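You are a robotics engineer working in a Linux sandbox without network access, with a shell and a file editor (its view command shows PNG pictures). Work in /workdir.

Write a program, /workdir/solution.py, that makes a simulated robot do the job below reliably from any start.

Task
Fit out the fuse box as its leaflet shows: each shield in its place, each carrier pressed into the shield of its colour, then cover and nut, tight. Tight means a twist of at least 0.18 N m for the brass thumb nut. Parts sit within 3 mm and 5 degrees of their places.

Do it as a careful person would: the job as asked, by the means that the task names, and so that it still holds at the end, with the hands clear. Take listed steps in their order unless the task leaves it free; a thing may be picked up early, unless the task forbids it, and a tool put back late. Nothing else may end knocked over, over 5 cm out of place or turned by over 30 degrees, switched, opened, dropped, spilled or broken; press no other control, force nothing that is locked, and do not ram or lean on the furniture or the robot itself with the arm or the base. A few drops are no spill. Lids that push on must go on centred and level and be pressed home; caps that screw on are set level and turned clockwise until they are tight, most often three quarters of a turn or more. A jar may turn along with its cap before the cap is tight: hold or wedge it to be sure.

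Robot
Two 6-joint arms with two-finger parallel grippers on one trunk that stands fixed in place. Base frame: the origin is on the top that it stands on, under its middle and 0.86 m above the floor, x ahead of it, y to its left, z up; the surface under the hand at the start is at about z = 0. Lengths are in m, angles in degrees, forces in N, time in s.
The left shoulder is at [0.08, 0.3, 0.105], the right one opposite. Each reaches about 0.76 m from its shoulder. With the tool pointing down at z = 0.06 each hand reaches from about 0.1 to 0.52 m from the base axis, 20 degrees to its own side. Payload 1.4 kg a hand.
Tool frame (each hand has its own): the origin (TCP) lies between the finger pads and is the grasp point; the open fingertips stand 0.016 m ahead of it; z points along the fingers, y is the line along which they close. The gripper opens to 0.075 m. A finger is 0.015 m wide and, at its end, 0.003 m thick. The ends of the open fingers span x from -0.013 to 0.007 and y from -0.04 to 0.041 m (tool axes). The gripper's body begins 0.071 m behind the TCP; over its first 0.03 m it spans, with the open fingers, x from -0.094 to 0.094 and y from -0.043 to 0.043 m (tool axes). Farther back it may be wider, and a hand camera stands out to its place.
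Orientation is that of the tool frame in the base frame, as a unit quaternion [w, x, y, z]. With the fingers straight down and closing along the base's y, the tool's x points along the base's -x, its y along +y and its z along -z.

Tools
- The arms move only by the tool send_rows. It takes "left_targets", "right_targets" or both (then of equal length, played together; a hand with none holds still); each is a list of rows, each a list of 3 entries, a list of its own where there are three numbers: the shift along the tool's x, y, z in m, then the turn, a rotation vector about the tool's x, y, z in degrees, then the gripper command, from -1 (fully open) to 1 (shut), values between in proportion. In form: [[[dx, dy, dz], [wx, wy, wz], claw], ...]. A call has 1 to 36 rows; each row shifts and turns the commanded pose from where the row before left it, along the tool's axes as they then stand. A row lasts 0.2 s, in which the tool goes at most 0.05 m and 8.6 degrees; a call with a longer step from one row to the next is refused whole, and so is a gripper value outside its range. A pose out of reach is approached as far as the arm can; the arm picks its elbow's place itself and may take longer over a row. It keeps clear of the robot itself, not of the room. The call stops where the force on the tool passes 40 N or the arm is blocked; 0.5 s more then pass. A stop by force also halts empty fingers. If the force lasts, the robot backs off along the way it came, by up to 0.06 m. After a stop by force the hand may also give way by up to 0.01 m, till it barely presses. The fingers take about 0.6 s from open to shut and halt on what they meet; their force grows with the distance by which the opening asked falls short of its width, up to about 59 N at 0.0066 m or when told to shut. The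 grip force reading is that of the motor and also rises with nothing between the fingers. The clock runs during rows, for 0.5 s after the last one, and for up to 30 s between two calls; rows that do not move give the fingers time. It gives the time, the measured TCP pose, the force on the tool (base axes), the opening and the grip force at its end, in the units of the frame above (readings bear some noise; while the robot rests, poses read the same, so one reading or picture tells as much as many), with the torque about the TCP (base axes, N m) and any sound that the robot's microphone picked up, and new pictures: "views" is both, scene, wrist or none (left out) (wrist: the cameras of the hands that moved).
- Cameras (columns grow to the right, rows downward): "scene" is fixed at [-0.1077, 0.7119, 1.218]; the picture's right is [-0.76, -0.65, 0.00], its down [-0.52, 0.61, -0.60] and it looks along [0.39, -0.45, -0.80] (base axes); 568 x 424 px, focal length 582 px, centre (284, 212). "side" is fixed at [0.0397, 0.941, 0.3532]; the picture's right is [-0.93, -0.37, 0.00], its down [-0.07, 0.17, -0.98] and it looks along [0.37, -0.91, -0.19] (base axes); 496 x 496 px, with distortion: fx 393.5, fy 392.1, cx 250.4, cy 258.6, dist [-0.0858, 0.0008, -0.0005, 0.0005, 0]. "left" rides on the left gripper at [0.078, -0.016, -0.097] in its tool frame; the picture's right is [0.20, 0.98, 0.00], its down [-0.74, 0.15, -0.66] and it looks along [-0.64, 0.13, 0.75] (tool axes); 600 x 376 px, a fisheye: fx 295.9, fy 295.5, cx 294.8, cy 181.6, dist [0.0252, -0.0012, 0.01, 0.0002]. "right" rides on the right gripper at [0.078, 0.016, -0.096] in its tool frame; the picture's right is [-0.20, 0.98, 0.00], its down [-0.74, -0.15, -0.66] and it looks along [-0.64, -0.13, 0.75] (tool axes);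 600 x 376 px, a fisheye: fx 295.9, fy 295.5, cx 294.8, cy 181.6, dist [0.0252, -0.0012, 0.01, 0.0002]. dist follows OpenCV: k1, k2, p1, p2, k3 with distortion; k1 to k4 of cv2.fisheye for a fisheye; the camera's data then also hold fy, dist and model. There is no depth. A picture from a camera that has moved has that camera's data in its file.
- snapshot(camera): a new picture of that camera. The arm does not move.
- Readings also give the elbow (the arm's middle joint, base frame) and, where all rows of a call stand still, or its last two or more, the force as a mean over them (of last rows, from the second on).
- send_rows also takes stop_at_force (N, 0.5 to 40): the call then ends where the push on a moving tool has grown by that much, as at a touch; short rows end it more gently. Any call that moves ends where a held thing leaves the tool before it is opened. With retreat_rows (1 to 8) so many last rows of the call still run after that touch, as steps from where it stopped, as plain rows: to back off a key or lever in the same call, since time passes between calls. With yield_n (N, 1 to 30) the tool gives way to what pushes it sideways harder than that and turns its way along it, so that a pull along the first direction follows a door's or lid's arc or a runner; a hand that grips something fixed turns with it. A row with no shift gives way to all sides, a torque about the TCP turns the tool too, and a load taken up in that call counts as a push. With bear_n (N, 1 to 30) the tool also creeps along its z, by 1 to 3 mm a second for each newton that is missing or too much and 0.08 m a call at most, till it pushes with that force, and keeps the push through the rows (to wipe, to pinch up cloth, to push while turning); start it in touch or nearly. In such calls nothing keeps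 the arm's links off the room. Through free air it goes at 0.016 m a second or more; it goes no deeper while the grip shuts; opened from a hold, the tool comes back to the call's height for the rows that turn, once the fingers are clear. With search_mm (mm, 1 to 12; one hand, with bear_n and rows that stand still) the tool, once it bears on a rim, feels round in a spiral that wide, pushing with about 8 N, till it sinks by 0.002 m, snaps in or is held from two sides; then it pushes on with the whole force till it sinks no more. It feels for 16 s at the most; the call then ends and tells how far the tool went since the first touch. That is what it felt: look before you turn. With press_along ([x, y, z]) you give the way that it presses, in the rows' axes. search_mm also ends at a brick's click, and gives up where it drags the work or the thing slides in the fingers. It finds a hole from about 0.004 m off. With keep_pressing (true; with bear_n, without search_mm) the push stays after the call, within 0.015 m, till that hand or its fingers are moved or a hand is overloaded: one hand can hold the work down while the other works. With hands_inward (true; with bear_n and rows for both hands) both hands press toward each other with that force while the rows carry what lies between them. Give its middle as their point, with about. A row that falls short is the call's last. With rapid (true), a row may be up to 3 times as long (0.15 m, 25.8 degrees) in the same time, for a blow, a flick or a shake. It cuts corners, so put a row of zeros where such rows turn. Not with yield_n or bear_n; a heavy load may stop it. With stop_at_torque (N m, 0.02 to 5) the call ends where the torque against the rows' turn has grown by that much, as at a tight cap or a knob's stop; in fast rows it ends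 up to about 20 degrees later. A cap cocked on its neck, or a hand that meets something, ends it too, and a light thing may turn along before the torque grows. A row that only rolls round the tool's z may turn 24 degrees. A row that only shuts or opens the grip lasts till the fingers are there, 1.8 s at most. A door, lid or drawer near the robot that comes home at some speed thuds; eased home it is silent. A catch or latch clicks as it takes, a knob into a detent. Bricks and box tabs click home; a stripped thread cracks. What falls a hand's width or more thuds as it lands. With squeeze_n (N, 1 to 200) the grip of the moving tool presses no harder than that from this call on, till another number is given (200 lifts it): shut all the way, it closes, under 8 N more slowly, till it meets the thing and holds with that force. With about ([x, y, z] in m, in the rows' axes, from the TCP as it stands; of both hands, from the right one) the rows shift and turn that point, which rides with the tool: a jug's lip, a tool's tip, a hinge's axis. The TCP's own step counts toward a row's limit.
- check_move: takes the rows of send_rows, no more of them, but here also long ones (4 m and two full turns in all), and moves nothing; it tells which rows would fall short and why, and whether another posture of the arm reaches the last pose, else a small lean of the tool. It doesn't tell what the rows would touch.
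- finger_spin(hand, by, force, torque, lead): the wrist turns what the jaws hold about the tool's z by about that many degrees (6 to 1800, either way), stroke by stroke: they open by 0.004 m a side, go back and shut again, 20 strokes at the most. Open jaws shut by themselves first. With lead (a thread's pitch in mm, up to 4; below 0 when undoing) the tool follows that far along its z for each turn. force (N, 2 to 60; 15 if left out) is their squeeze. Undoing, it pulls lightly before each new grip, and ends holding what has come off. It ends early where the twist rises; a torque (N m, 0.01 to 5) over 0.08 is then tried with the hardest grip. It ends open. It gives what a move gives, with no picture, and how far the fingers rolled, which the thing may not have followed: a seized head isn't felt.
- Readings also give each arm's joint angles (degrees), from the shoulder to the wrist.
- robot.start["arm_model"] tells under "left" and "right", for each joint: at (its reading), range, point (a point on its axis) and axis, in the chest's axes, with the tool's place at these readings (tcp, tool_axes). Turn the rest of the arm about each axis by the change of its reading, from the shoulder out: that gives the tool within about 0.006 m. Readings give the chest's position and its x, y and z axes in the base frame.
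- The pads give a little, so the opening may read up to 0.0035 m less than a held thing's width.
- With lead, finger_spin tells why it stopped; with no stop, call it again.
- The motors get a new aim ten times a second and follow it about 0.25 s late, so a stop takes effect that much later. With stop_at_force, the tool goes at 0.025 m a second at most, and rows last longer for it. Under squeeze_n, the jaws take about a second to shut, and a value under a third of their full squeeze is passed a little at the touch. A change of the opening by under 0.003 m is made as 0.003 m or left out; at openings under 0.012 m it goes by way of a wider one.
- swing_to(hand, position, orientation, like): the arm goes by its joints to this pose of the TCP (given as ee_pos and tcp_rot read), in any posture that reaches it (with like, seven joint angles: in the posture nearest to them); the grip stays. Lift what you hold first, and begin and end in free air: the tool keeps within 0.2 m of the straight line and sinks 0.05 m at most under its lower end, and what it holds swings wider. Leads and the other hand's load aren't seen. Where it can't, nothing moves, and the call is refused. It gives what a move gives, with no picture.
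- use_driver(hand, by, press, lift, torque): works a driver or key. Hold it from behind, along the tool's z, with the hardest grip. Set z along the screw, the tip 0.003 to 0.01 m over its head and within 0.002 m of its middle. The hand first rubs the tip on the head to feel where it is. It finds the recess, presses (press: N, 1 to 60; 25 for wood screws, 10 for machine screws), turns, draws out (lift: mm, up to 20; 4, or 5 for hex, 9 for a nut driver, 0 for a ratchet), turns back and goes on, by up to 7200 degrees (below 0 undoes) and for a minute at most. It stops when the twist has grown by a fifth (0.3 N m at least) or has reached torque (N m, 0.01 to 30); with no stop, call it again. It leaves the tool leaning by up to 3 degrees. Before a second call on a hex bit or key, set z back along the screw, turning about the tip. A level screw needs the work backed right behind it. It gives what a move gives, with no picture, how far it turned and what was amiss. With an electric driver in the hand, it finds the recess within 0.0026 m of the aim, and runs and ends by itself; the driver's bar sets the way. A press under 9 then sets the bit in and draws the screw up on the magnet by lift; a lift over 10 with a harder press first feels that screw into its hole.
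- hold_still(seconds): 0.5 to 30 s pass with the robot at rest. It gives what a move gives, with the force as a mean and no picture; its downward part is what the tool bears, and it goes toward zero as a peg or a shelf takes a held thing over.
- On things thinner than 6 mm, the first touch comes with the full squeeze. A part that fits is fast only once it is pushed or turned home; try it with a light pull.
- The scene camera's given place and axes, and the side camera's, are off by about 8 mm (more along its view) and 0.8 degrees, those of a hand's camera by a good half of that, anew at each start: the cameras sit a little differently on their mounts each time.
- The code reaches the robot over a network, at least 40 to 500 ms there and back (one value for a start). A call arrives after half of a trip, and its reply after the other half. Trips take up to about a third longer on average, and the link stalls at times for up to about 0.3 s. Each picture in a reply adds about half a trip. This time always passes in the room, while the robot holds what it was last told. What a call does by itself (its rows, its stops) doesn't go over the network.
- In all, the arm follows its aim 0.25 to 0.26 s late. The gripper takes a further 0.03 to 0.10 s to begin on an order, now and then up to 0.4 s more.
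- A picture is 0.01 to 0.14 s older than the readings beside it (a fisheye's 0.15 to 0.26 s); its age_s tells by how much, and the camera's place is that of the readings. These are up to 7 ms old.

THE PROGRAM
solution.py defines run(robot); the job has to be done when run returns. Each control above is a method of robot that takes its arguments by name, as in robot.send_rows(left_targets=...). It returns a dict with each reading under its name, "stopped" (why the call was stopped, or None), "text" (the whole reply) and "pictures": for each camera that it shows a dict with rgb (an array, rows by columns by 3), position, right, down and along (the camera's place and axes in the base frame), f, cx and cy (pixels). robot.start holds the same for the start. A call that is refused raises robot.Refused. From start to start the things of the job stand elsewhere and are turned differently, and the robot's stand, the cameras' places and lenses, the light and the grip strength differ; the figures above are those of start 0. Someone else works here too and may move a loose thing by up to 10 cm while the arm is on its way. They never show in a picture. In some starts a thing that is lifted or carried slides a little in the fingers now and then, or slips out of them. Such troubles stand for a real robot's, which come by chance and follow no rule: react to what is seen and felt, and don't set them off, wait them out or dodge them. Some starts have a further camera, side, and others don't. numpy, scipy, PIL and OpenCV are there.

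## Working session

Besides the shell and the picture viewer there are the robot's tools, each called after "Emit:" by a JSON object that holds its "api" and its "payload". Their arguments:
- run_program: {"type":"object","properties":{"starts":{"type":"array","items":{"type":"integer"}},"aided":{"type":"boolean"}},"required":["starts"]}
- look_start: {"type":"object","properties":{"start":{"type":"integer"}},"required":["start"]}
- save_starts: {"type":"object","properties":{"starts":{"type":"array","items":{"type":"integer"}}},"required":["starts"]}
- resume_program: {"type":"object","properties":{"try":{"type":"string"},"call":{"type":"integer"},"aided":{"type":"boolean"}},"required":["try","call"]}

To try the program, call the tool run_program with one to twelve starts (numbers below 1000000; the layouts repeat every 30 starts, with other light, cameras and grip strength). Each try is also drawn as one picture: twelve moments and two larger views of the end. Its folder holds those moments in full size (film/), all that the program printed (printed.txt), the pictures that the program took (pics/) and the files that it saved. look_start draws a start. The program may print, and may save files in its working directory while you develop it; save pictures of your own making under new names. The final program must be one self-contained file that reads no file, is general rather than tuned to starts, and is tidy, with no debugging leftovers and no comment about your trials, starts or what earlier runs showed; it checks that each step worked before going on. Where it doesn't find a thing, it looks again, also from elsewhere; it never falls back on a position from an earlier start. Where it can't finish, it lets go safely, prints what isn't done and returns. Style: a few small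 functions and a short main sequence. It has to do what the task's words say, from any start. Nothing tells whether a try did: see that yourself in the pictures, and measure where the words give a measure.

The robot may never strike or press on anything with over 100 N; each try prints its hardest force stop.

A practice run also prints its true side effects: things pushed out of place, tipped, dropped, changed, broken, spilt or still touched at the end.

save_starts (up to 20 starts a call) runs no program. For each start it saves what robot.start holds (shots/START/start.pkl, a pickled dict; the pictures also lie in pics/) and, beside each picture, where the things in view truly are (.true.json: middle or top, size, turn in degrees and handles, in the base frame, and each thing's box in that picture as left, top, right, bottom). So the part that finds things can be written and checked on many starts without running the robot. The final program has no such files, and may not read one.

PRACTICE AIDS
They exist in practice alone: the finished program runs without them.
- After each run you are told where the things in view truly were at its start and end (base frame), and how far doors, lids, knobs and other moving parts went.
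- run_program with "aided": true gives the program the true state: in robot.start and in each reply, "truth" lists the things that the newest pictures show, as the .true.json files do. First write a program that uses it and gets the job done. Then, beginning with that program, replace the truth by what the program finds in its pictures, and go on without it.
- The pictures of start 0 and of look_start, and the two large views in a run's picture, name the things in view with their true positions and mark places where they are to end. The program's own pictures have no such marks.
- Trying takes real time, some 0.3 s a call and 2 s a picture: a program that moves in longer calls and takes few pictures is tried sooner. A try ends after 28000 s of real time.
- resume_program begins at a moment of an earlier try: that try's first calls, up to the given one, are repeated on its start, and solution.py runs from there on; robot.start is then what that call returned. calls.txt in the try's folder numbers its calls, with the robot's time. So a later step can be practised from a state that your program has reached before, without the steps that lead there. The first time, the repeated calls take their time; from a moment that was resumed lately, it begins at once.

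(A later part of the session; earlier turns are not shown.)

```bash
cd /workdir/dev; cat t30.py; echo ------; cat t31.py; echo -----; cat data.py; echo ----; cat record.py; echo; cat jumps.py; nproc; free -g
```

```text
from data import *
res=collections.defaultdict(list);prev=None
for d in entries():
    if d['load'] is None: prev=None;continue
    n,c,_=d['things'][d['load']];S=SH[n];r=rel_of(d)
    first=prev is None
    if first: g0=d['grasp']
    prev=d
    if r is None: continue
    seat=d['held']@inv(twist(r[0]));T=r[1]
    guess=d['tool']@squared(d['grasp']);g00=d['tool']@squared(g0)
    out={'pre':Fit(g00,0,0,0),'cur':Fit(d['held'],0,0,0)}
    v=view_of(d,False);out['plain']=v.fit(S,g00,HELD)
    v.blockers=blockers(d,d['load']);out['block']=v.fit(S,g00,HELD)
    out['sweep']=v.fit(S,g00,HELD,6)
    out['tight']=v.fit(S,g00,(1,.3,1,.2,1,.2),6)
    v.mask_fingers();out['mask']=v.fit(S,g00,HELD,6)
    for k,f in out.items():
        e=between(seat,f.pose);res[n+' '+d['side'],k].append([*(e[:3]-T[:3]),e[4],f.score*10,first])
for (n,k),a in res.items():
    a=np.array(a);a=a[a[:,5]==0][:,:5] if (a[:,5]==0).any() else a[:,:5]
    print('%-14s %-6s %3d'%(n,k,len(a)),'mean',a.mean(0),'std',a.std(0),'worst x',a[:,0].min().round(1),a[:,0].max().round(1),'min score',a[:,4].min().round(1))
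------
from data import *
import copy
def joined(parts):
    S=copy.copy(BASE)
    for shape,at,w in parts:
        S.boxes=np.vstack([S.boxes,shape.boxes+at])
        if w:
            e=shape.edges.copy();e[:,:3]+=at;e[:,10]*=w;S.edges=np.vstack([S.edges,e])
    return S
C=joined([(SHIELD,(x,0,0),0) for _,x in WAYS]+[(CARRIER,(x,0,SEATED),1) for _,x in WAYS])
CC=joined([(COVER,(0,0,0),1)])
ims=[]
for d in entries():
    on=[(n,P) for n,c,P in d['things'] if P[2,3]>20 and n!='base']
    for e in d['refits']:
        if d['things'][e['thing']][0]=='base' and sum(n=='carrier' for n,_ in on)==6 and d['call']<548:
            cov=any(n=='cover' and P[2,3]<45 for n,P in on) and (d['load'] is None or d['things'][d['load']][0]=='nut')
            v=view_of(d);v.blockers=[(SH[d['things'][d['load']][0]],d['held'])] if d['load'] is not None else []
            S=CC if cov else C
            f=v.fit(S,level(e['guess']),NEAR,12,(-2,0,2))
            print(d['run'],d['call'],'cover on' if cov else '','holding' if d['load'] is not None else '','%.2f'%f.score,f.count,between(e['result'],f.pose),'sigma',np.sqrt(np.diag(inv(f.firmness+np.diag(1/np.square(NEAR)))))[:3])
            if d['run'].endswith('139'): ims.append(draw(v,[(S,f.pose)])[:640,240:1000])
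sheet([cv2.resize(a,None,fx=.6,fy=.6,interpolation=cv2.INTER_AREA) for a in ims],3)
-----
from common import *
import glob,re,collections
SH={n:S for S,n in NAMES.items()}
def entries(pat='*'):
    for f in sorted(glob.glob(f'/workdir/dev/data/{pat}.pkl')):
        yield from pickle.load(open(f,'rb'))
def view_of(d,mask=True):
    v=View({**d['pic'],'rgb':cv2.imread(d['pic']['file'])[...,::-1].copy()},d['cam']);v.free[-45:]=0
    v.fingers=[(d['tool'],(FINGER+(0,d['width']/2,0))*(1,k,1)) for k in(-1,1)]
    if mask: v.mask_fingers()
    return v
def blockers(d,i,near=170):
    return [(SH[n],P) for j,(n,c,P) in enumerate(d['things']) if j!=i and apart(P,d['things'][i][2] if i!=d['load'] else d['held'])<near]
def rel_of(d):
    for n in d.get('notes',[]):
        if n[0]=='rel' and 'unseen' not in n[2] and n[2]:
            return n[1],np.array(re.findall(r'\[(.*)\]',n[2])[0].split(),float)
----
# record.py RUN : replays a run with its own program and keeps the inputs of every look / refit
import sys,importlib.util,pickle,os,numpy as np
from replay import *
run=sys.argv[1]
spec=importlib.util.spec_from_file_location('m',f'/workdir/runs/{run}/solution.py');m=importlib.util.module_from_spec(spec);spec.loader.exec_module(m)
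R=Replay(run);m.REC=m.Recorder(R);out=[]
m.show=lambda *a:None;m.save_state=lambda *a:None
def note(*a):
    if a[0].strip() in('rel','PLACED','down','pushed'): out[-1].setdefault('notes',[]).append((a[0].strip(),*[x if isinstance(x,(str,np.ndarray)) else str(x) for x in a[1:]]))
m.note=note
look,refit,lu=m.Bench.look,m.Bench.refit,m.Bench.line_up
def desc(t): return (m.NAMES[t.shape],t.colour,t.pose.copy())
def look2(s,arm):
    d=dict(run=run,side=arm.side,things=[desc(t) for t in s.things],load=s.things.index(arm.load) if arm.load else None,grasp=arm.grasp,refits=[]);out.append(d)
    v=look(s,arm)
    while len(m.REC.log)>3: m.REC.log[-3][2].pop('pictures',None);break
    d.update(call=R.k,pic=R.L[R.k][2]['pictures'][arm.side],cam=v.pose,tool=arm.pose(),width=arm.width,held=arm.load.pose.copy() if arm.load else None,truth=R.L[R.k][2].get('truth'))
    return v
def refit2(s,view,thing,doubt,span=0,least=0.4):
    e=dict(thing=s.things.index(thing),guess=thing.pose.copy(),doubt=doubt,span=span,least=least);out[-1]['refits'].append(e)
    try: refit(s,view,thing,doubt,span,least)
    finally: e['result']=thing.pose.copy()
m.Bench.look,m.Bench.refit=look2,refit2
try: m._main(m.REC)
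except Exception as e: print(run,'ended',repr(e)[:100])
os.makedirs('data',exist_ok=True);pickle.dump([d for d in out if 'call' in d],open(f'data/{run}.pkl','wb'));print(run,len(out),R.k,len(R.L))

import pickle,sys,glob,numpy as np
np.set_printoptions(precision=0,suppress=True,linewidth=200)
for f in sorted(glob.glob(f'/workdir/runs/{sys.argv[1]}*/log.pkl')):
    L=pickle.load(open(f,'rb'));last={};out=[]
    for i,(n,k,r) in enumerate(L):
        if 'left the tool' in (r.get('stopped') or ''): out.append(f'  [{i}] LEFT THE TOOL')
        if r.get('heard') and 'snap' not in str(r['heard']): out.append(f'  [{i}] heard {r["heard"]}')
        if 'left_ee_pos' not in r: continue
        hands=[np.array(r[s+'_ee_pos'])*1000 for s in ('left','right')]
        cur={}
        for t in r.get('truth',[]):
            if 'fuse' in t['name'] or 'nut' in t['name'] or 'tray' in t['name']: cur.setdefault(t['name'],[]).append((np.array(t['centre'])*1000,t.get('yaw',0),t.get('tilt',0)))
        for name,ps in cur.items():
            old=last.setdefault(name,[])
            for p,yaw,tilt in ps:
                d=min([np.linalg.norm(p-q) for q in old],default=0)
                h=min(np.linalg.norm(p-x) for x in hands)
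                if d>6 and h>45 and p[2]<(20 if 'shield' in name else 35 if 'carrier' in name or 'cover' in name else 50) and i>0: out.append(f'  [{i}] {name} -> {p} yaw {yaw} tilt {tilt} jump {d:.0f} hand {h:.0f}')
                if d>1 or not old: old.append(p)
    print(f.split('/')[3],*out,sep='\n' if out else '')
2
               total        used        free      shared  buff/cache   available
Mem:               3           0           3           0           0           3
Swap:              0           0           0
```

```bash
cd /workdir/runs; ls; sed -n 1,200p 024_start124/notes.txt | cut -c1-170
```

```text
003_start0
004_start0
004_start11
004_start3
005_start10
005_start3
005_start4
006_start0
006_start3
006_start7
007_start0
008_start0
009_start0
010_start0
011_start0
012_start0
013_start0
014_start0
015_start0
016_start0
017_start0
018_start0
019_start0
020_start0
021_start0
022_start1
022_start19
022_start3
022_start4
023_start19
023_start3
024_start120
024_start121
024_start123
024_start124
024_start125
024_start127
024_start129
024_start131
024_start133
024_start139
024_start142
024_start149
[32] dropped white carrier [278.7  50.8   5. ] 0.41
[32] dropped white carrier [283.1 215.8   5. ] 0.36
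[32] dropped white carrier [271.3  83.2   5. ] 0.15
[32] dropped white shield [298.3 220.1   4. ] 0.10
[32] dropped white carrier [331.9 195.5   5. ] 0.08
[32] dropped white carrier [279.  131.8   5. ] 0.07
[32] dropped red carrier [312.6  51.8   5. ] 0.03
[32] dropped white shield [291.5  86.9   4. ] 0.01
[32] dropped red shield [331.5  76.7   4. ] 0.00
[32] dropped white shield [296.5 189.1   4. ] 0.00
[32] found white shield [336.2 -59.    4. ] -90 2.38
[32] found red shield [ 336.4 -114.2    4. ] -90 2.24
[32] found white shield [ 409.1 -113.7    4. ] -89 2.00
[32] found blue shield [408.5 -58.1   4. ] -90 1.88
[32] found yellow shield [263.5 -59.4   4. ] -89 1.86
[32] found red shield [ 264.3 -114.9    4. ] -90 1.80
[32] found base [331.4 140.1  36. ] -92 1.60
[32] found blue carrier [ 259.1 -234.     5. ] -91 1.21
[32] found red carrier [ 339.4 -234.6    5. ] -91 0.99
[32] found red carrier [ 420.1 -235.6    5. ] -91 0.99
[32] found white carrier [ 259.  -290.1    5. ] -91 0.97
[32] found white carrier [ 339.1 -290.7    5. ] -90 0.86
[32] found yellow carrier [ 420.  -290.8    5. ] -91 0.41
[32] found nut [ 201.8 -259.2    4. ] 22 0.38
[32] found cover [472.6 166.3   0. ] -82 0.36
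[32] state survey after call 32
[32] take red shield left tilt 4 [ 264.3 -114.9    4. ]
[35]     red shield 0.47 70 [-1.6 -1.8  0.9 -0.  -0.1 -0.5]
[36]       gap [ 0.6 -1.7  2.9]
[37]       gap [ 0.5 -0.3 -0.4]
[38]     red shield 0.49 73 [ 0.  -1.   1.5  0.   0.1 -0.3]
[39]       gap [ 0.1 -0.9  0.3]
[40]       gap [ 0.2 -0.5 -0.2]
[41]       gap [ 0.6 -1.2 -0.8]
[42]    width 45.6
[46]     held red shield 0.48 1 [-0.  -0.1 -0.1 -0.   0.4  0. ]
[46]     base 0.59 249 [-2.   1.2  0.1  0.1  0.  -0. ]
[46]    rel [ 0.3 -3.  22.4 -0.5  0.7 -0.1] TRUE [-0.4 -2.6 23.  -1.   1. ]
[47]       gap [ 0.3 -0.8 -1. ]
[48]       gap [-0.  -0.4 -0.4]
[49]     held red shield 0.48 1 [ 0.3 -0.  -0.3  0.   0.1 -0. ]
[49]     base 0.58 227 [-0.1 -0.1 -0.2 -0.2  0.1  0.1]
[49]    rel [-0.   0.2 12.1  0.1  0.   0.1] TRUE [-0.5  0.4 13.   0.   1. ]
[50]       gap [ 0.  -0.   0.4]
[51]       gap [0.  0.4 0.1]
[52]       gap [0.1 0.7 0.1]
[53]    down [ 0.5  0.1 -0.8  0.1 -0.1 -0.1] [-0.5 -0.2  2.4] []
[57]     red shield 0.58 59 [-1.   0.3  0.9  0.9  0.1  0.2]
[57]     base 0.57 279 [ 0.1 -0.2  0.3  0.1  0.  -0.1]
[57] PLACED red shield [-0.5  0.4 -0.3  0.9  0.   0.2] TRUE [-0.5  0.4  0.  -1.   0. ]
[57] take yellow shield left tilt 0 [263.5 -59.4   4. ]
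[59]     yellow shield 0.57 78 [-2.1 -0.1  0.9 -0.1 -0.  -0.5]
[60]       gap [ 0.4 -0.5  1.2]
[61]       gap [-0.7 -0.4  0.7]
[62]     yellow shield 0.42 73 [-0.   0.2  0.3  0.1  0.1 -0.6]
[63]       gap [-0.2  0.7 -0.9]
[64]       gap [-0.1 -0.9  0.4]
[65]       gap [ 0.2 -0.1 -1. ]
[66]    width 45.6
[70]     held yellow shield 0.53 1 [ 1.3  0.  -0.4 -0.   0.8  0. ]
[70]     base 0.63 220 [ 0.7 -0.5 -0.2 -0.  -0.2 -0.1]
[70]    rel [-0.1 -3.  22.7  0.1  1.1  0.1] TRUE [-0.4 -3.5 24.   0.   0. ]
[71]       gap [ 0.8  0.5 -0.5]
[72]       gap [ 0.2 -0.4 -0.9]
[73]     held yellow shield 0.50 1 [ 0.1  0.  -0.2 -0.   0.3  0. ]
[73]     base 0.65 203 [-0.7  0.3  0.3 -0.1  0.   0.2]
[73]    rel [ 0.3 -0.3 12.4  0.1  0.4 -0.1] TRUE [-0.5 -0.5 13.   0.   1. ]
[74]       gap [-0.7  0.   1. ]
[75]       gap [-0.2  0.2  0.6]
[76]       gap [-0.2  0.9  0.7]
[77]    down [ 0.8  0.2 -1.   0.2 -0.2 -0.1] [ 1.6 -0.9  4.2] []
[81]     yellow shield 0.81 61 [-0.8 -0.2  0.6 -0.3  1.1 -0.2]
[81]     base 0.58 260 [ 0.5 -0.1  0.1  0.1 -0.1 -0.2]
[81] PLACED yellow shield [-0.5 -0.  -0.4 -0.2  1.  -0.1] TRUE [-0.5  0.5  0.   0.   0. ]
[81] take white shield left tilt 2 [336.2 -59.    4. ]
[83]     white shield 0.69 73 [-1.9 -0.4  0.1 -0.  -0.  -0.3]
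[84]       gap [ 0.3 -0.9  1.2]
[85]       gap [-0.1  0.3  0.9]
[86]     white shield 0.59 73 [ 0.5 -0.1  0.9 -0.  -0.   0.2]
[87]       gap [-0.2 -0.7  0.2]
[88]       gap [ 1.4 -0.1  0.8]
[89]       gap [ 0.8 -0.2 -0.6]
[90]    width 45.6
[94]     held white shield 0.59 1 [ 0.9  0.  -0.6 -0.   0.8  0. ]
[94]     base 0.67 202 [ 0.1  0.3 -0.2 -0.3 -0.1  0.3]
[94]    rel [ 0.8 -1.2 20.4  0.5  1.4 -0.4] TRUE [-0.4 -1.4 21.  -1.   0. ]
[95]       gap [ 0.5 -0.1 -1. ]
[96]       gap [0.8 0.1 0. ]
[97]     held white shield 0.62 1 [-0.   0.1 -0.1 -0.   0.7  0. ]
[97]     base 0.68 195 [-0.1 -0.3  0.1  0.1  0.  -0.1]
[97]    rel [ 0.1 -0.7 11.8 -0.1  0.8  0.2] TRUE [-0.4 -1.4 12.   0.   2. ]
[98]       gap [-0.3 -0.4  0.7]
[99]       gap [-0.9 -0.5 -1. ]
[100]       gap [-0.4  0.8  0.4]
[101]    down [ 1.1  0.3 -0.9 -0.  -0.3 -0.2] [ 0.5 -0.4  3.7] []
[105]     white shield 0.86 60 [-0.6 -0.3  0.6  0.2  1.1  0.4]
[105]     base 0.67 209 [ 0.9 -0.5 -0.3 -0.  -0.1 -0.2]
[105] PLACED white shield [-0.4  0.5  0.1  0.1  0.9  0.3] TRUE [-0.5  0.6  0.   0.   0. ]
[105] take blue shield left tilt 12 [408.5 -58.1   4. ]
[107]     blue shield 0.57 73 [-0.4 -1.4  0.1 -0.  -0.2 -0.5]
[108]       gap [ 0.3 -1.3  3. ]
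[109]       gap [-0.3 -0.7 -1.9]
[110]     blue shield 0.59 72 [-0.3 -0.2  0.8  0.1  0.1 -0.4]
[111]       gap [ 0.7 -0.5  2.9]
[112]       gap [0.8 0.4 0.3]
[113]       gap [-0.   1.8 -2.4]
[114]    width 45.2
[118]     held blue shield 0.38 61 [ 1.3 -0.1 -0.1 -0.   0.7  0. ]
[118]     base 0.70 164 [ 0.2 -0.  -0.1  0.  -0.   0. ]
[118]    rel [ 0.2  0.  22.4  0.2  1.4  0.2] TRUE [-0.4 -0.4 23.   0.   0. ]
[119]       gap [-1.1 -0.4 -0.4]
[120]       gap [-0.2 -0.1 -0.5]
[121]     held blue shield 0.41 61 [ 0.1 -0.1 -0.1  0.   0.5  0. ]
[121]     base 0.73 149 [-0.   0.1  0.3  0.   0.1 -0. ]
[121]    rel [ 0.1 -0.3 12.  -0.2  0.6 -0.2] TRUE [-0.4 -0.4 12.   0.   1. ]
[122]       gap [ 1.  -0.1  1.1]
[123]       gap [ 0.8 -0.6 -0.3]
[124]       gap [ 0.2  1.  -0.2]
[125]    down [ 1.5 -0.1 -0.4  0.  -0.1 -0.1] [ 0.1 -0.4  4.8] []
[129]     blue shield 0.63 40 [-1.2  0.2  0.4  0.6  1.1 -0.1]
[129]     base 0.64 186 [ 0.8 -0.2  0.2 -0.4  0.3 -0.2]
[129] PLACED blue shield [-0.5  0.4 -0.   1.   0.7  0.1] TRUE [ 0.6 -0.4  0.   0.   0. ]
[129] take red shield left tilt 12 [ 336.4 -114.2    4. ]
[131]     red shield 0.58 72 [-1.4 -1.2  1.2  0.   0.   0.1]
[132]       gap [ 0.9 -2.   2.9]
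[133]       gap [ 0.4 -0.2 -0.3]
[134]     red shield 0.59 72 [ 0.6 -0.7  0.9  0.   0.2 -0.4]
[135]       gap [-0.1 -0.5 -0.5]
[136]       gap [0.5 0.4 0.5]
[137]       gap [ 0.7 -0.2  0.6]
[138]    width 45.2
[142]     held red shield 0.49 1 [ 0.8 -0.  -0.4 -0.   0.1  0. ]
[142]     base 0.61 130 [-0.  -0.2 -0.2  0.1  0.3  0.2]
[142]    rel [-0.3 -2.1 22.9  0.7 -0.1  0. ] TRUE [-0.3 -3.3 23.  -1.   0. ]
[143]       gap [ 0.  -0.5 -0.8]
[144]       gap [-0.3  0.5 -0.1]
[145]     held red shield 0.48 1 [ 0.  -0.  -0.2 -0.   0.4  0. ]
[145]     base 0.69 104 [-0.2  0.7 -0.   0.1 -0.1 -0.1]
[145]    rel [ 0.6 -0.4 11.7 -0.3  0.6  0.1] TRUE [ 0.6 -1.3 12.  -1.   1. ]
[146]       gap [-0.1 -0.2  1.2]
[147]       gap [-0.  -0.2  0.3]
[148]       gap [-0.4  0.3 -0.1]
[149]    down [ 0.3  0.3 -0.3  0.3 -0.3  0.1] [ 0.  -2.1  4.4] []
[153]     red shield 0.67 59 [-1.5 -0.1  1.2 -0.1  1.2 -0.6]
[153]     base 0.73 144 [-0.7 -0.4  0.4  0.2 -0.6  0.1]
[153] PLACED red shield [-0.6  0.5 -0.1 -0.   1.4 -0.5] TRUE [-0.4 -0.3  0.  -1.   0. ]
[153] take white shield right tilt 0 [ 409.1 -113.7    4. ]
[156]     white shield 0.74 78 [ 0.8 -1.   1.5 -0.1  0.1  0.2]
[157]       gap [ 0.6 -0.2 -0.8]
[158]       gap [ 0.8 -0.9 -0.3]
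[159]     white shield 0.71 73 [-0.1 -0.1  0.2  0.   0.1 -0.1]
[160]       gap [ 0.2 -0.2  0.2]
[161]       gap [ 0.8  0.2 -0.1]
[162]       gap [0.  0.4 0.4]
[163]    width 45.6
[167]     held white shield 0.62 1 [-0.4  0.  -0.5 -0.  -0.1 -0.1]
[168]       gap [ 0.3 -1.  -0.3]
[169]       gap [-0.1  0.5  0.4]
[173] take white shield left tilt 0 [263.  -60.    5.9]
[176]     white shield 0.64 73 [-2.   0.3 -0.8 -0.  -0.1 -0.6]
[177]       gap [ 1.2 -0.7  1. ]
[178]       gap [ 0.7 -0.8  0.3]
[179]     white shield 0.54 73 [ 0.9 -0.6  0.   0.   0.1 -0. ]
[180]       gap [ 0.  -0.4 -1.9]
[181]       gap [ 0.4  0.9 -1.9]
[182]       gap [ 0.1  1.2 -0.5]
[183]    width 45.6
[187]     held white shield 0.56 1 [ 1.3  0.1 -0.4 -0.   0.6  0. ]
[187]     base 0.76 80 [ 0.4 -0.4 -0.   0.2  0.4  0.1]
[187]    rel [ 0.3 -0.7 22.9  0.1  0.7  0.1] TRUE [-0.3 -2.2 24.   0.   0. ]
[188]       gap [-0.4 -0.2  0.5]
[189]       gap [ 0.1 -0.7  1.1]
[190]     held white shield 0.58 1 [-0.1  0.1 -0.3 -0.   0.9  0. ]
[190]     base 0.82 73 [ 0.5 -0.3  0.2  0.1  0.1 -0.1]
[190]    rel [-1.5  0.3 10.4 -0.   1.2  0. ] TRUE [-1.4 -1.2 12.  -1.   0. ]
[191]       gap [0.8 0.1 0.8]
[192]       gap [ 0.1  0.3 -0.7]
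[193]       gap [ 0.1  1.  -2.1]
[194]    down [ 1.  -0.4 -1.4  0.  -0.1 -0.1] [ 1.1 -2.   6.7] []
[198]     white shield 0.82 59 [-1.2 -0.2  1.  -0.3  0.3  0. ]
[198]     base 0.72 83 [ 0.1 -0.2  0.5 -0.2  0.  -0.1]
[198] PLACED white shield [-0.3 -0.3 -0.9 -0.1  0.2 -0. ] TRUE [-0.4 -1.2  0.   0.   0. ]
[198] state shields after call 198
[198] take white carrier right tilt 8 [ 259.  -290.1    5. ]
[201]     white carrier 0.63 72 [-0.2 -0.1  0.1 -0.  -0.  -0. ]
[202]       gap [ 0.1  0.5 -0.7]
[203]       gap [-0.2 -0.2 -0.1]
[204]     white carrier 0.60 72 [ 0.4  0.1  0.1  0.1 -0.  -0. ]
[205]       gap [ 0.4 -0.1  0.9]
[206]       gap [ 1.1  0.4 -0.9]
[207]       gap [-0.  -0.2  0.4]
[208]    width 43.2
[212]     held white carrier 0.54 1 [ 0.1  0.   0.1 -0.  -0.5 -0. ]
[212]     white shield 0.74 62 [ 2.5 -1.9  2.4  0.2  0.2  0.3]
[212]    rel [-1.4  1.1 29.3  0.1 -1.  -0. ] TRUE [-2.4 -1.3 28.  -1.   1. ]
[213]       gap [0.3 0.8 1.1]
[214]       gap [0.2 0.1 0.5]
[215]     held white carrier 0.48 1 [ 0.   0.1 -0.1 -0.  -0.2 -0. ]
[215]     white shield 0.76 48 [ 0.2  0.   1.  -0.1 -0.3 -0.2]
[215]    rel [ 0.4 -0.1 18.4  0.1 -0.4 -0.1] TRUE [-0.3 -2.2 18.  -1.   1. ]
```

```bash
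cd /workdir/runs; grep -v ' gap ' 024_start124/notes.txt | sed -n '150,330p' | cut -c1-190; cat 024_start124/printed.txt
```

```text
[264]     held yellow carrier 0.50 1 [ 0.3  0.   0.  -0.  -0.3 -0. ]
[264]     white shield 0.82 48 [ 0.   0.2  0.5  0.  -0.1 -0.3]
[264]    rel [ 0.9 -1.4 19.  -0.3 -0.4  0.3] TRUE [ 0.7 -3.2 18.  -1.   1. ]
[267]    down [-0.9 -0.3  3.   0.1 -0.2 -0. ] [ 0.8  0.3 -0.4] []
[271] take yellow carrier left tilt 0 [324.8  44.5  31.4]
[274]     yellow carrier 0.42 72 [-4.9  1.4 -2.1 -0.1  0.2 -0.2]
[277]     yellow carrier 0.48 71 [-0.7  1.1  0.4  0.   0.  -0.1]
[281]    width 43.2
[285]     held yellow carrier 0.48 1 [ 1.8 -0.1 -1.9 -0.  -0.   0. ]
[285]     yellow shield 0.82 46 [-0.4  0.3 -0.5  0.  -0.8  0.2]
[285]    rel [ 0.  -1.2 29.9  0.4  0.1 -0.4] TRUE [-0.5 -1.5 29.   0.   0. ]
[288]     held yellow carrier 0.56 1 [ 0.2 -0.  -0.2 -0.  -0.   0. ]
[288]     yellow shield 0.80 34 [ 0.3 -0.2  0.2  0.  -0.   0.1]
[288]    rel [ 0.4 -0.9 20.  -0.1 -0.1 -0.3] TRUE [-0.5 -0.5 19.   0.   1. ]
[291]    down [ 0.2  1.3  4.1  0.2 -0.1 -0.1] [ 0.6 -2.2  6. ] []
[292] STOPPED left stopped in row 20 (left hand): the force on the tool changed by as much as was asked; the commanded  43.2 [-0.1 -2.4 13.9]
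[292]    pushed [ 0.1  0.6 -9.5  0.8  0.1 -0.4] [-0.1 -2.4 13.9] snap
[296]     yellow carrier 0.54 72 [ 0.5  0.2 -0.1 -0.  -0.   0.1]
[296] PLACED yellow carrier [ 0.5  0.2 -7.1 -0.  -0.   0.1] TRUE [ 0.5  0.5 -9.  -1.   1. ]
[296] take red carrier right tilt 10 [ 339.4 -234.6    5. ]
[299]     red carrier 0.64 71 [ 0.5 -0.2  0.3  0.  -0.1  0.2]
[302]     red carrier 0.62 72 [-0.5  0.4 -0.1 -0.  -0.  -0.3]
[306]    width 43.2
[310]     held red carrier 0.46 1 [ 0.8  0.1 -0.4 -0.1 -0.  -0. ]
[310]     white shield 0.83 62 [ 0.7  0.6 -0.6 -0.1  0.1  0.1]
[310]    rel [ 1.6 -2.8 30.6  0.3  0.   0. ] TRUE [ 1.7 -4.1 30.  -1.   1. ]
[313]     held red carrier 0.51 1 [ 0.3 -0.   0.  -0.  -0.2 -0. ]
[313]     white shield 0.78 49 [-0.7 -0.4 -0.   0.  -0.   0.1]
[313]    rel [ 1.9  0.3 19.8 -0.2 -0.4 -0.1] TRUE [ 1.6 -1.1 19.  -1.   1. ]
[316]    down [-1.  -0.7  2.6  0.1 -0.   0.1] [2.2 2.1 0.3] []
[320] take red carrier left tilt 0 [325.   44.6  30.8]
[323]     red carrier 0.54 72 [-4.   1.3 -1.5 -0.1 -0.  -0.3]
[326]     red carrier 0.62 72 [-0.8  0.8 -0.3 -0.   0.2  0.3]
[330]    width 43.2
[334]     held red carrier 0.59 1 [ 0.4 -0.  -1.6  0.   0.2 -0. ]
[334]     red shield 0.77 46 [-0.4  0.3 -0.6 -1.  -0.2 -0.3]
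[334]    rel [ 1.  -0.7 31.3  0.1  0.5  0.4] TRUE [ 0.5 -0.6 31.   0.   0. ]
[337]     held red carrier 0.57 1 [ 0.2 -0.  -0.3  0.   0.1  0. ]
[337]     red shield 0.70 34 [ 0.3 -0.2 -0.1  0.  -0.   0. ]
[337]    rel [ 0.5 -0.2 19.5 -0.1  0.   0.1] TRUE [-0.5  0.4 19.  -1.   1. ]
[340]    down [ 1.2 -0.5  4.6  0.1 -0.  -0.2] [ 0.7 -0.6  5.9] []
[341] STOPPED left stopped in row 19 (left hand): the force on the tool changed by as much as was asked; the commanded  43.2 [ 0.2 -3.6 15.1]
[341]    pushed [-0.2 -0.3 -9.4  1.3  0.2 -0.1] [ 0.2 -3.6 15.1] snap
[345]     red carrier 0.61 72 [ 1.2 -0.5 -0.3  0.7  0.4 -0.1]
[345] PLACED red carrier [ 1.2 -0.5 -7.3  0.7  0.4 -0.1] TRUE [ 0.5  0.4 -9.   0.   1. ]
[345] take red carrier right tilt 8 [ 420.1 -235.6    5. ]
[348]     red carrier 0.61 70 [ 0.  -0.6  0.3  0.  -0.1 -0.2]
[351]     red carrier 0.66 72 [-0.6 -0.3  0.3 -0.  -0.   0.3]
[355]    width 43.2
[359]     held red carrier 0.50 1 [ 0.   0.  -0.6 -0.  -0.4 -0. ]
[359]     white shield 0.81 62 [ 0.2  0.   0.2 -0.   0.1  0.1]
[359]    rel [-0.3  0.9 28.6  0.4 -0.6  0.1] TRUE [-0.4 -0.2 28.   0.   1. ]
[362]     held red carrier 0.52 1 [ 0.2 -0.   0.2 -0.  -0.1 -0. ]
[362]     white shield 0.82 48 [ 0.   0.4 -0.   0.1 -0.1 -0.2]
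[362]    rel [ 1.4 -0.7 19.2 -0.3 -0.2  0.1] TRUE [ 1.6 -1.1 18.  -1.   1. ]
[365]    down [-0.1 -0.8  3.6  0.   0.2  0.1] [1.4 2.4 0.2] []
[369] take red carrier left tilt 0 [325.4  44.3  30.9]
[372]     red carrier 0.54 72 [-4.3  1.  -1.2 -0.2 -0.  -0. ]
[375]     red carrier 0.66 72 [-1.2  1.1 -0.7  0.1  0.1  0. ]
[379]    width 43.2
[383]     held red carrier 0.49 1 [ 1.4 -0.  -0.8 -0.   0.6  0. ]
[383]     red shield 0.65 46 [ 0.2  0.5 -1.   0.  -0.9 -0. ]
[383]    rel [ 0.4 -2.5 30.6  0.5  0.5 -0.3] TRUE [ 0.7 -3.3 30.  -1.   1. ]
[386]     held red carrier 0.52 1 [ 0.4  0.  -0.4 -0.  -0.   0. ]
[386]     red shield 0.67 35 [-0.  -0.4 -0.2  0.  -0.  -0. ]
[386]    rel [ 0.4  0.4 19.7 -0.2 -0.   0.1] TRUE [ 0.6 -0.3 19.  -1.   1. ]
[389]    down [ 0.2  0.3  4.6  0.  -0.   0.1] [ 0.8 -1.4  4.3] []
[390] STOPPED left stopped in row 23 (left hand): the force on the tool changed by as much as was asked; the commanded  43.2 [ 0.2 -1.4 13.1]
[390]    pushed [ 0.2 -0.1 -9.9  1.  -0.5  0.4] [ 0.2 -1.4 13.1] snap
[394]     red carrier 0.62 72 [ 0.8 -0.8  0.1  0.7  0.   0.3]
[394] PLACED red carrier [ 0.8 -0.8 -6.9  0.7  0.   0.3] TRUE [-0.4 -0.3 -9.   0.   1. ]
[394] take blue carrier right tilt 8 [ 259.1 -234.     5. ]
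[397]     blue carrier 0.56 72 [ 1.1  0.1  0.9 -0.  -0.2 -0.2]
[400]     blue carrier 0.55 72 [ 1.4  0.4  0.5 -0.  -0.  -0.3]
[404]    width 43.2
[408]     held blue carrier 0.54 1 [-1.6  0.  -1.1 -0.  -0.4 -0. ]
[408]     white shield 0.83 62 [ 0.4 -0.1 -0.  -0.1  0.   0.2]
[408]    rel [-2.6 -0.8 29.8  0.3 -0.3  0.1] TRUE [-2.3 -2.3 30.   0.   1. ]
[411]     held blue carrier 0.56 1 [ 0.1  0.  -0.1 -0.  -0.1 -0. ]
[411]     white shield 0.72 48 [ 0.1  0.   0.2  0.   0.1 -0.3]
[411]    rel [ 1.3 -0.2 19.2 -0.3 -0.6 -0.1] TRUE [ 1.6 -1.1 19.  -1.   1. ]
[414]    down [-0.9  0.2  2.8  0.2  0.2 -0. ] [-0.9  0.2 -1.9] []
[418] take blue carrier left tilt 0 [325.3  43.9  31.1]
[421]     blue carrier 0.47 55 [-4.6  1.2 -1.9 -0.1 -0.   0.4]
[424]     blue carrier 0.65 53 [-0.6  0.4 -0.4  0.1  0.1 -0.4]
[428]    width 43.2
[432]     held blue carrier 0.54 1 [ 0.4  0.  -1.   0.  -0.1 -0. ]
[432]     blue shield 0.67 44 [-0.9  0.5 -0.7 -0.6 -0.7 -0.2]
[432]    rel [ 2.8 -1.4 33.   0.4 -0.1  0.2] TRUE [ 2.4 -1.8 32.  -0.   1. ]
[435]     held blue carrier 0.53 1 [ 0.1  0.  -0.1  0.  -0.1 -0. ]
[435]     blue shield 0.60 28 [-0.   0.1 -0.4  0.   0.   0.1]
[435]    rel [ 0.1 -0.2 20.3  0.  -0.   0.2] TRUE [ 0.3  0.1 19.  -0.   0. ]
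[438]    down [ 0.2 -0.4  4.9  0.  -0.2  0. ] [ 0.1 -2.2  5.7] []
[439] STOPPED left stopped in row 21 (left hand): the force on the tool changed by as much as was asked; the commanded  43.2 [ 0.4 -1.7 13.7]
[439]    pushed [-0.1 -0.5 -9.2  0.7 -0.5  0. ] [ 0.4 -1.7 13.7] snap
[443]     blue carrier 0.55 66 [ 0.1 -0.9 -0.1  0.8  0.1  0.2]
[443] PLACED blue carrier [ 0.1 -0.9 -7.1  0.8  0.1  0.2] TRUE [-0.7  0.  -9.  -0.   1. ]
[443] take white carrier right tilt 8 [ 339.1 -290.7    5. ]
[446]     white carrier 0.63 70 [-0.1  0.2 -0.7 -0.  -0.1 -0.1]
[449]     white carrier 0.64 72 [-1.1  0.4  0.4  0.1 -0.  -0.1]
[453]    width 43.2
[457]     held white carrier 0.54 1 [ 1.2  0.   0.3 -0.  -0.2 -0. ]
[457]     white shield 0.78 62 [-0.4 -0.4 -0.2 -0.   0.   0. ]
[457]    rel [ 0.5  0.7 31.8  0.4  0.  -0.1] TRUE [ 0.4  0.5 32.  -0.   1. ]
[460]     held white carrier 0.54 1 [ 0.3 -0.   0.3 -0.   0.   0. ]
[460]     white shield 0.58 46 [-0.6  0.3  0.4  0.1 -0.  -0.2]
[460]    rel [ 2.5 -0.8 18.2 -0.2 -0.5  0.1] TRUE [ 1.5 -0.5 17.  -0.   2. ]
[463]    down [-0.2  0.1  4.8  0.1  0.3 -0.1] [2.5 2.8 4.3] []
[467] take white carrier left tilt 0 [325.2  44.9  38.2]
[470]     white carrier 0.55 60 [-3.7  1.  -0.1 -0.   0.1  0.3]
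[473]     white carrier 0.59 58 [-0.3  0.7  0.7  0.  -0.  -0. ]
[477]    width 43.2
[478] STOPPED left stopped in row 19 (left hand): the force on the tool changed by as much as was asked; the commanded  43.2 [ 1.4 -2.2  9.3]
[478]    pushed [ -4.4   1.8 -11.6   0.8  -0.2   0.2] [ 1.4 -2.2  9.3] snap
[482]     white carrier 0.24 60 [-0.1  0.6  1.3 -0.4 -0.2  0.1]
[482] PLACED white carrier [-0.1  0.6 -5.7 -0.4 -0.2  0.1] TRUE [-0.6  0.4 -9.  -0.   1. ]
[482] state carriers after call 482
[484]     base 0.75 118 [-1.   0.4 -0.8  0.2 -0.5 -0. ]
[484] take cover left tilt 0 [472.6 166.3   0. ]
[486]     cover 0.80 93 [-0.4  0.2  0.1  0.1  0.  -0.1]
[489]     cover 0.80 93 [ 0.3 -0.2  0.3 -0.1 -0.1  0. ]
[493]    width 58.8
[497]     held cover 0.62 1 [ 0.5 -0.2  0.   0.  -0.  -0.1]
[497]     base 0.88 46 [-0.   1.1 -0.1 -0.2  0.5  0.2]
[497]    rel [ 1.3 -0.9 56.8  0.4  0.1 -0.4] TRUE [ 2.4 -1.3 56.  -0.   1. ]
[500]     held cover 0.60 1 [ 0.  -0.2  0.   0.  -0.  -0.1]
[500]     base 0.88 44 [-0.   0.1 -0.  -0.  -0.   0.1]
[500]    rel [-0.2 -0.8 45.8 -0.   0.1  0.1] TRUE [ 0.4 -1.4 45.  -0.   0. ]
[503]    down [ 0.4 -0.4 33.4 -0.   0.1  0.1] [0.1 0.4 0. ] []
[504]    down [ 0.4  0.3 27.8 -0.   0.1 -0.2] [-0.3  0.8 -0.8] []
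[505]    down [ 0.4  0.1 22.8 -0.   0.1 -0.2] [-0.4 -0.8 -0.9] []
[506]    down [-0.6  0.4 19.1 -0.   0.1  0.1] [-0.5  0.3 -1.3] []
[507]    down [ 0.5 -1.3 14.1 -0.1 -0.  -0.2] [ 0.4 -0.5 -1. ] []
[508]    down [-0.1 -0.6 12.8 -0.1 -0.  -0.2] [ 0.4  0.7 -1. ] []
[509]    down [-0.4 -0.6  2.9 -0.2  0.1 -0.1] [-0.2  0.1  0.3] []
[510]    down [-0.1 -0.3  0.  -0.   0.1 -0.1] [ 0.7 -1.2  6.2] []
[514]     cover 0.67 80 [ 0.8 -0.3  0.3  0.6 -0.1 -0.2]
[514]     base 0.75 53 [-0.  -1.1  0.3 -0.1 -0.1 -0.1]
[514] PLACED cover [ 0.7  0.5  0.   0.6  0.1 -0.1] TRUE [ 0.3 -0.4  0.  -0.   0. ]
[514] state cover after call 514
[514] take nut right tilt 15 [ 201.8 -259.2    4. ]
[517]     nut 0.61 38 [ 0.7  2.5  0.6 -0.   0.   0. ]
[520]     nut 0.67 38 [ 0.2 -0.4  0.7  0.  -0.   0. ]
[524]    width 24.4
[528]     held nut 0.62 1 [-0.6  0.1  0.7 -0.  -0.3 -0. ]
[534] take nut left tilt 0 [263.1 -59.8   7.1]
[537]     nut 0.67 38 [-1.5  1.3 -1.  -0.   0.1  0. ]
[540]     nut 0.58 38 [-0.4  0.9  0.4  0.  -0.1 -0. ]
[544]    width 24.4
[548]     held nut 0.52 1 [-0.1 -0.  -0.2 -0.   0.2 -0. ]
[548]     base 0.82 73 [-0.   1.1 -0.2  0.2  0.3  0.1]
[548]    rel [ 0.3 -1.2 26.6  0.3 -0.1 -0. ] TRUE [ 1.4 -2.3 26.5  3.   1. ]
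[551]     held nut 0.51 1 [ 0.  -0.  -0.1 -0.   0.1 -0. ]
[551]     base 0.84 68 [-0.1  0.  -0.1 -0.1 -0.1  0.1]
[551]    rel [ 0.6 -0.4 15.8 -0.   0.4  0.2] TRUE [ 1.3 -0.3 15.5  3.   1. ]
[556]    set [-0.5 -0.3  6.8  0.3 -0.2 -0.2] [ 1.3 -2.7  1.8]
[558]    pull 1.8214567797786287 [ -0.6   2.5 -12.8]
[562]    strokes 135 -45
[565]     nut 0.57 38 [ 0.8  0.3 -0.7 -0.  -0.   0. ]
[567]    stroke [0.8 0.3 5.8] False False [-0.1, -0.01, 0.05] None TRUE [ -0.7  -0.4   5.5 142.    0. ]
[571]     nut 0.61 38 [ 0.3 -0.4 -0.2  0.  -0.   0. ]
[573]    stroke [ 1.2 -0.2  5.5] False False [0.04, 0.06, 0.02] None TRUE [ -0.7  -0.4   5.5 -38.    0. ]
[577]     nut 0.60 38 [ 0.3  0.  -0.4 -0.  -0.   0. ]
[579]    stroke [ 1.5 -0.1  5.1] False False [-0.09, -0.11, 0.04] None TRUE [ -0.7  -0.4   4.5 141.    0. ]
[583]     nut 0.61 38 [ 0.2 -0.2 -0.  -0.  -0.   0. ]
[585]    stroke [ 1.7 -0.3  5.1] False False [-0.16, -0.08, 0.06] None TRUE [ -0.7  -0.4   4.5 -39.    0. ]
[589]     nut 0.56 38 [ 0.2  0.1 -0.5 -0.  -0.   0. ]
[591]    stroke [ 1.8 -0.2  4.6] False False [-0.16, -0.06, 0.05] None TRUE [ -0.7  -0.4   3.5 142.    0. ]
[595]     nut 0.54 38 [-0.1  0.  -0.4 -0.  -0.1  0. ]
[597]    stroke [ 1.7 -0.2  4.2] False False [-0.12, 0.0, 0.03] None TRUE [ -0.7  -0.4   3.5 -38.    0. ]
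[601]     nut 0.53 38 [-0.  -0.  -0.5  0.   0.   0. ]
[603]    stroke [ 1.7 -0.2  3.7] False False [0.08, 0.11, 0.03] None TRUE [ -0.7  -0.4   2.5 142.    0. ]
[607]     nut 0.64 38 [-0.  -0.3 -0.6  0.   0.   0. ]
[609]    stroke [ 1.7 -0.5  3.1] False False [0.04, 0.06, 0.03] None TRUE [ -0.7  -0.4   2.5 -38.    0. ]
[613]     nut 0.59 38 [ 0.   0.2 -0.2 -0.  -0.   0. ]
[615]    stroke [ 1.7 -0.3  2.9] False False [-0.13, -0.07, 0.06] None TRUE [ -0.7  -0.4   1.5 140.    0. ]
[619]     nut 0.57 38 [ 0.3 -0.3 -1.1  0.1  0.  -0. ]
[621]    stroke [ 2.  -0.6  1.7] False False [0.1, 0.04, 0.03] None TRUE [ -0.7  -0.4   1.5 -41.    0. ]
[625]     nut 0.57 38 [ 0.1  0.1  0.2 -0.  -0.   0. ]
[627]    stroke [ 2.2 -0.4  2. ] False False [0.1, 0.1, 0.05] None TRUE [ -0.7  -0.4   0.5 139.    0. ]
[631]     nut 0.62 38 [-0.3 -0.4 -0.8 -0.  -0.   0. ]
The fuse box is fitted out.
calls 646 cpu 74 real 1955
```

```bash
cd /workdir/dev; cat common.py; cat replay.py; cat mont.py
```

```text
import sys,time,sol
from sol import *
from replay import *
np.set_printoptions(precision=1,suppress=True,linewidth=200)
def true_things(L,upto=None):
    d={}
    for _,_,r in L[:upto]:
        for x in r.get('truth',[]):
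            for S,n in NAMES.items():
                if x['name'].split()[-1]==n:
                    T=flat(x['centre'][0]*1000,x['centre'][1]*1000,S.floor,x['yaw'])@shift(y=13.5*(S is BASE))
                    d.setdefault((x['name'],round(x['centre'][0],2),round(x['centre'][1],2)),Thing(S,x['name'].split()[0] if S in(SHIELD,CARRIER) else '',T))
    return list(d.values())
def survey_shots(run):
    R=Replay(run);arms=[Arm(R,'left'),Arm(R,'right')];out=[]
    for arm in arms:
        shots=[]
        for n,k,r in R.L[1:]:
            if arm.side in r['pictures'] and n=='send_rows' and len(shots)<7:
                r=arm.note(with_rgb(r));shots.append((r['pictures'][arm.side],arm.angles))
        arm.m0=arm.mount;arm.find_fingers(shots);out+=[(arm,s) for s in shots]
    return R,arms,out
def load_state(path,robot=None):
    class U(pickle.Unpickler):
        def persistent_load(s,k):
            return robot if k=='robot' else getattr(sol,k[6:]) if k.startswith('class ') else {n:S for S,n in NAMES.items()}[k]
    return U(open('/workdir/runs/'+path+'.state','rb')).load()
def shots_of(run,b,first=29):
    """(call, arm, picture, reply) for each picture; the arm is updated to that call"""
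    for i,(n,k,r) in enumerate(load_log(run)):
        for a in b.arms:
            if i>=first and a.side+'_ee_pos' in r:
                if a.side in r['pictures']:
                    a.angles=a.zero;a.note(r);yield i,a,with_rgb(r)['pictures'][a.side],r
import pickle,cv2,os,numpy as np
class End(Exception): pass
def load_log(run):
    d=f'/workdir/runs/{run}';L=pickle.load(open(d+'/log.pkl','rb'))
    files=sorted(f for f in os.listdir(d+'/pics') if f.endswith('.png') and not f.startswith('000'))
    k=len(files)-sum(len(r['pictures']) for _,_,r in L[1:])
    for name,kw,r in L[1:]:
        for c in sorted(r['pictures']):
            assert files[k].endswith(c+'.png'),(files[k],c)
            r['pictures'][c]['file']=f'{d}/pics/{files[k]}';k+=1
    return L
def with_rgb(r):
    r=dict(r);r['pictures']={c:({**p,'rgb':cv2.imread(p['file'])[...,::-1].copy()} if 'file' in p else p) for c,p in r['pictures'].items()};return r
class Replay:
    Refused=End
    def __init__(s,run): s.L=load_log(run);s.start=s.L[0][2];s.k=0
    def __getattr__(s,name):
        def call(**k):
            s.k+=1
            if s.k>=len(s.L): raise End('log ended')
            n,kw,r=s.L[s.k]
            if n!=name or set(kw)!=set(k): raise End(f'call {s.k}: {n} {list(kw)} in the log, {name} {list(k)} now')
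            return with_rgb(r)
        return call
def draw(view,items,z=2,g=0.7):
    im=cv2.resize((255*(view.rgb.clip(0,255)/255.)**g).astype(np.uint8),None,fx=z,fy=z,interpolation=cv2.INTER_CUBIC)
    for it in items:
        S,T=it[:2];px=view.outline(S,T)[1]
        for u in (px+0.5)*z-0.5: cv2.circle(im,tuple(np.rint(u*16).astype(int)),int(5*z+3),(0,255,0),-1,cv2.LINE_AA,4)
        if len(it)>2 and len(px): cv2.putText(im,it[2],tuple((px.min(0)*z).astype(int)),0,0.45,(255,0,255),1)
    return im
def sheet(ims,cols,out='/workdir/dev/t.png'):
    H=max(a.shape[0] for a in ims);W=max(a.shape[1] for a in ims);S=np.zeros((-(-len(ims)//cols)*H,cols*W,3),np.uint8)
    for k,a in enumerate(ims): S[k//cols*H:k//cols*H+a.shape[0],k%cols*W:k%cols*W+a.shape[1]]=a
    cv2.imwrite(out,S[...,::-1])
import sys,cv2,numpy as np
# mont.py out scale cols files...
out,s,c=sys.argv[1],float(sys.argv[2]),int(sys.argv[3])
ims=[]
for f in sys.argv[4:]:
    a=cv2.imread(f); a=cv2.resize(a,None,fx=s,fy=s,interpolation=cv2.INTER_CUBIC if s>1 else cv2.INTER_AREA)
    cv2.putText(a,f.split('/')[-1][:-4],(5,a.shape[0]-8),0,0.5,(0,255,0),1); ims.append(a)
H=max(a.shape[0] for a in ims);W=max(a.shape[1] for a in ims)
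S=np.zeros((-(-len(ims)//c)*H,c*W,3),np.uint8)
for k,a in enumerate(ims): S[k//c*H:k//c*H+a.shape[0],k%c*W:k%c*W+a.shape[1]]=a
cv2.imwrite(out,S)
```

```bash
cd /workdir/runs; for r in 124 125 139; do echo == $r; grep -E 'stroke|STOPPED' 024_start$r/notes.txt | tail -12 | cut -c1-150; done; python3 - <<'E'
import re,glob,numpy as np
z=[]
for f in sorted(glob.glob('/workdir/runs/024*/notes.txt')):
    L=open(f).read().split('\n');cur=None
    for i,l in enumerate(L):
        m=re.search(r'take (\w+ )?(\w+) (left|right)',l)
        if m: cur=m.group(2)
        if ' down ' in l and cur=='shield':
            v=re.findall(r'\[([^\]]*)\]',l)
            z.append((float(v[1].split()[2]),float(v[2].split()[2])))
z=np.array(z);print(np.sort(z[:,0]))
E
```

```text
== 124
[585]    stroke [ 1.7 -0.3  5.1] False False [-0.16, -0.08, 0.06] None TRUE [ -0.7  -0.4   4.5 -39.    0. ]
[591]    stroke [ 1.8 -0.2  4.6] False False [-0.16, -0.06, 0.05] None TRUE [ -0.7  -0.4   3.5 142.    0. ]
[597]    stroke [ 1.7 -0.2  4.2] False False [-0.12, 0.0, 0.03] None TRUE [ -0.7  -0.4   3.5 -38.    0. ]
[603]    stroke [ 1.7 -0.2  3.7] False False [0.08, 0.11, 0.03] None TRUE [ -0.7  -0.4   2.5 142.    0. ]
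[609]    stroke [ 1.7 -0.5  3.1] False False [0.04, 0.06, 0.03] None TRUE [ -0.7  -0.4   2.5 -38.    0. ]
[615]    stroke [ 1.7 -0.3  2.9] False False [-0.13, -0.07, 0.06] None TRUE [ -0.7  -0.4   1.5 140.    0. ]
[621]    stroke [ 2.  -0.6  1.7] False False [0.1, 0.04, 0.03] None TRUE [ -0.7  -0.4   1.5 -41.    0. ]
[627]    stroke [ 2.2 -0.4  2. ] False False [0.1, 0.1, 0.05] None TRUE [ -0.7  -0.4   0.5 139.    0. ]
[633] STOPPED left stopped in row 14 (left hand): the torque grew by the amount asked; the commanded pose is now the me 24.400000000000002 [-0.6  1.1 
[633]    stroke [ 1.9 -0.8  1.2] True False [0.07, 0.03, -0.02] None TRUE [ -0.7  -0.4   0.5 -11.    0. ]
[640] STOPPED left stopped in row 4 (left hand): the torque grew by the amount asked; the commanded pose is now the mea 23.599999999999998 [ 1.4 -0.1 
[640]    stroke [ 2.3 -0.7  0.5] True True [-0.04, -0.05, 0.02] None TRUE [ -0.7  -0.4   0.5 -11.    0. ]
== 125
[585]    stroke [ 1.9 -1.3  4.2] False False [-0.28, -0.13, 0.02] None TRUE [ -0.1  -0.4   4.5 -42.    0. ]
[591]    stroke [ 2.  -1.3  3.7] False False [-0.07, 0.04, 0.0] None TRUE [ -0.1  -0.4   3.5 137.    0. ]
[597]    stroke [ 2.  -1.4  3.3] False False [-0.02, 0.01, 0.03] None TRUE [ -0.1  -0.4   3.5 -42.    0. ]
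[603]    stroke [ 2.  -1.4  2.9] False False [0.08, 0.1, 0.04] None TRUE [ -0.1  -0.4   2.5 138.    0. ]
[609]    stroke [ 2.  -1.5  2.5] False False [0.17, 0.16, 0.03] None TRUE [ -0.1  -0.4   2.5 -42.    0. ]
[615]    stroke [ 1.9 -1.5  2.1] False False [-0.21, 0.0, 0.06] None TRUE [ -0.1  -0.4   1.5 137.    0. ]
[621]    stroke [ 2.4 -1.6  1.1] False False [-0.03, 0.11, 0.06] None TRUE [ -0.1  -0.4   1.5 -43.    0. ]
[627]    stroke [ 2.3 -1.2  1.5] False False [-0.1, 0.06, 0.05] None TRUE [ -0.1  -0.4   0.5 136.    0. ]
[633] STOPPED left stopped in row 14 (left hand): the torque grew by the amount asked; the commanded pose is now the me 24.1 [-0.9  1.  -0.2]
[633]    stroke [ 2.1 -1.3  0.5] True False [-0.02, 0.05, -0.15] None TRUE [ -0.1  -0.4   0.5 -16.    0. ]
[640] STOPPED left stopped in row 6 (left hand): the torque grew by the amount asked; the commanded pose is now the mea 23.8 [ 0.6 -0.5  0.5]
[640]    stroke [ 2.1 -1.6  0.2] True True [0.21, -0.03, -0.02] None TRUE [ -0.1  -0.4   0.5 -18.    0. ]
== 139
[597]    stroke [ 1.2 -0.9  3.3] False False [-0.14, -0.17, 0.03] None TRUE [  0.6  -0.4   2.5 138.    0. ]
[603]    stroke [ 1.3 -0.2  3.1] False False [-0.14, -0.08, 0.04] None TRUE [  0.6  -0.4   2.5 -42.    0. ]
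[609]    stroke [ 1.3 -0.5  2. ] False False [0.18, 0.06, 0.03] None TRUE [  0.6  -0.4   1.5 138.    0. ]
[615]    stroke [ 1.1 -0.5  2.1] False False [0.07, 0.21, 0.04] None TRUE [  0.6  -0.4   1.5 -42.    0. ]
[621]    stroke [ 1.1 -0.4  1.3] False False [0.06, 0.21, 0.04] None TRUE [  0.6  -0.4   0.5 137.    0. ]
[627]    stroke [ 1.  -0.4  0.9] False False [-0.02, 0.06, 0.1] None TRUE [  0.6  -0.4   0.5 -16.    0. ]
[633]    stroke [ 1.  -0.4  0.6] False False [-0.01, 0.09, 0.12] None TRUE [  0.6  -0.4   0.5 -17.    0. ]
[639]    stroke [ 1.1 -0.5  0.3] False False [0.05, 0.04, 0.1] None TRUE [  0.6  -0.4   0.5 -18.    0. ]
[645]    stroke [ 1.1 -0.5  0.2] False False [-0.01, -0.05, 0.14] None TRUE [  0.6  -0.4   0.5 -18.    0. ]
[651]    stroke [ 1.1 -0.6  0.5] False False [-0.03, -0.03, 0.15] None TRUE [  0.6  -0.4   0.5 -18.    0. ]
[657]    stroke [ 1.2 -0.5  0.6] False False [-0.05, 0.04, 0.15] None TRUE [  0.6  -0.4   0.5 -19.    0. ]
[663]    stroke [ 1.2 -1.   0.4] False False [0.0, -0.07, 0.17] None TRUE [  0.6  -0.4   0.5 -19.    0. ]
[-1.6 -1.5 -1.5 -1.5 -1.5 -1.5 -1.4 -1.4 -1.4 -1.4 -1.3 -1.3 -1.3 -1.3
 -1.2 -1.2 -1.1 -1.1 -1.1 -1.  -1.  -1.  -1.  -1.  -1.  -1.  -1.  -1.
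 -0.9 -0.9 -0.9 -0.9 -0.9 -0.8 -0.8 -0.8 -0.8 -0.8 -0.8 -0.8 -0.7 -0.7
 -0.7 -0.7 -0.7 -0.7 -0.7 -0.6 -0.6 -0.6 -0.6 -0.6 -0.5 -0.5 -0.5 -0.4
 -0.4 -0.4 -0.4 -0.3 -0.3 -0.2 -0.1  0.2  0.4  1.   1.7  1.8  1.9  1.9]
```

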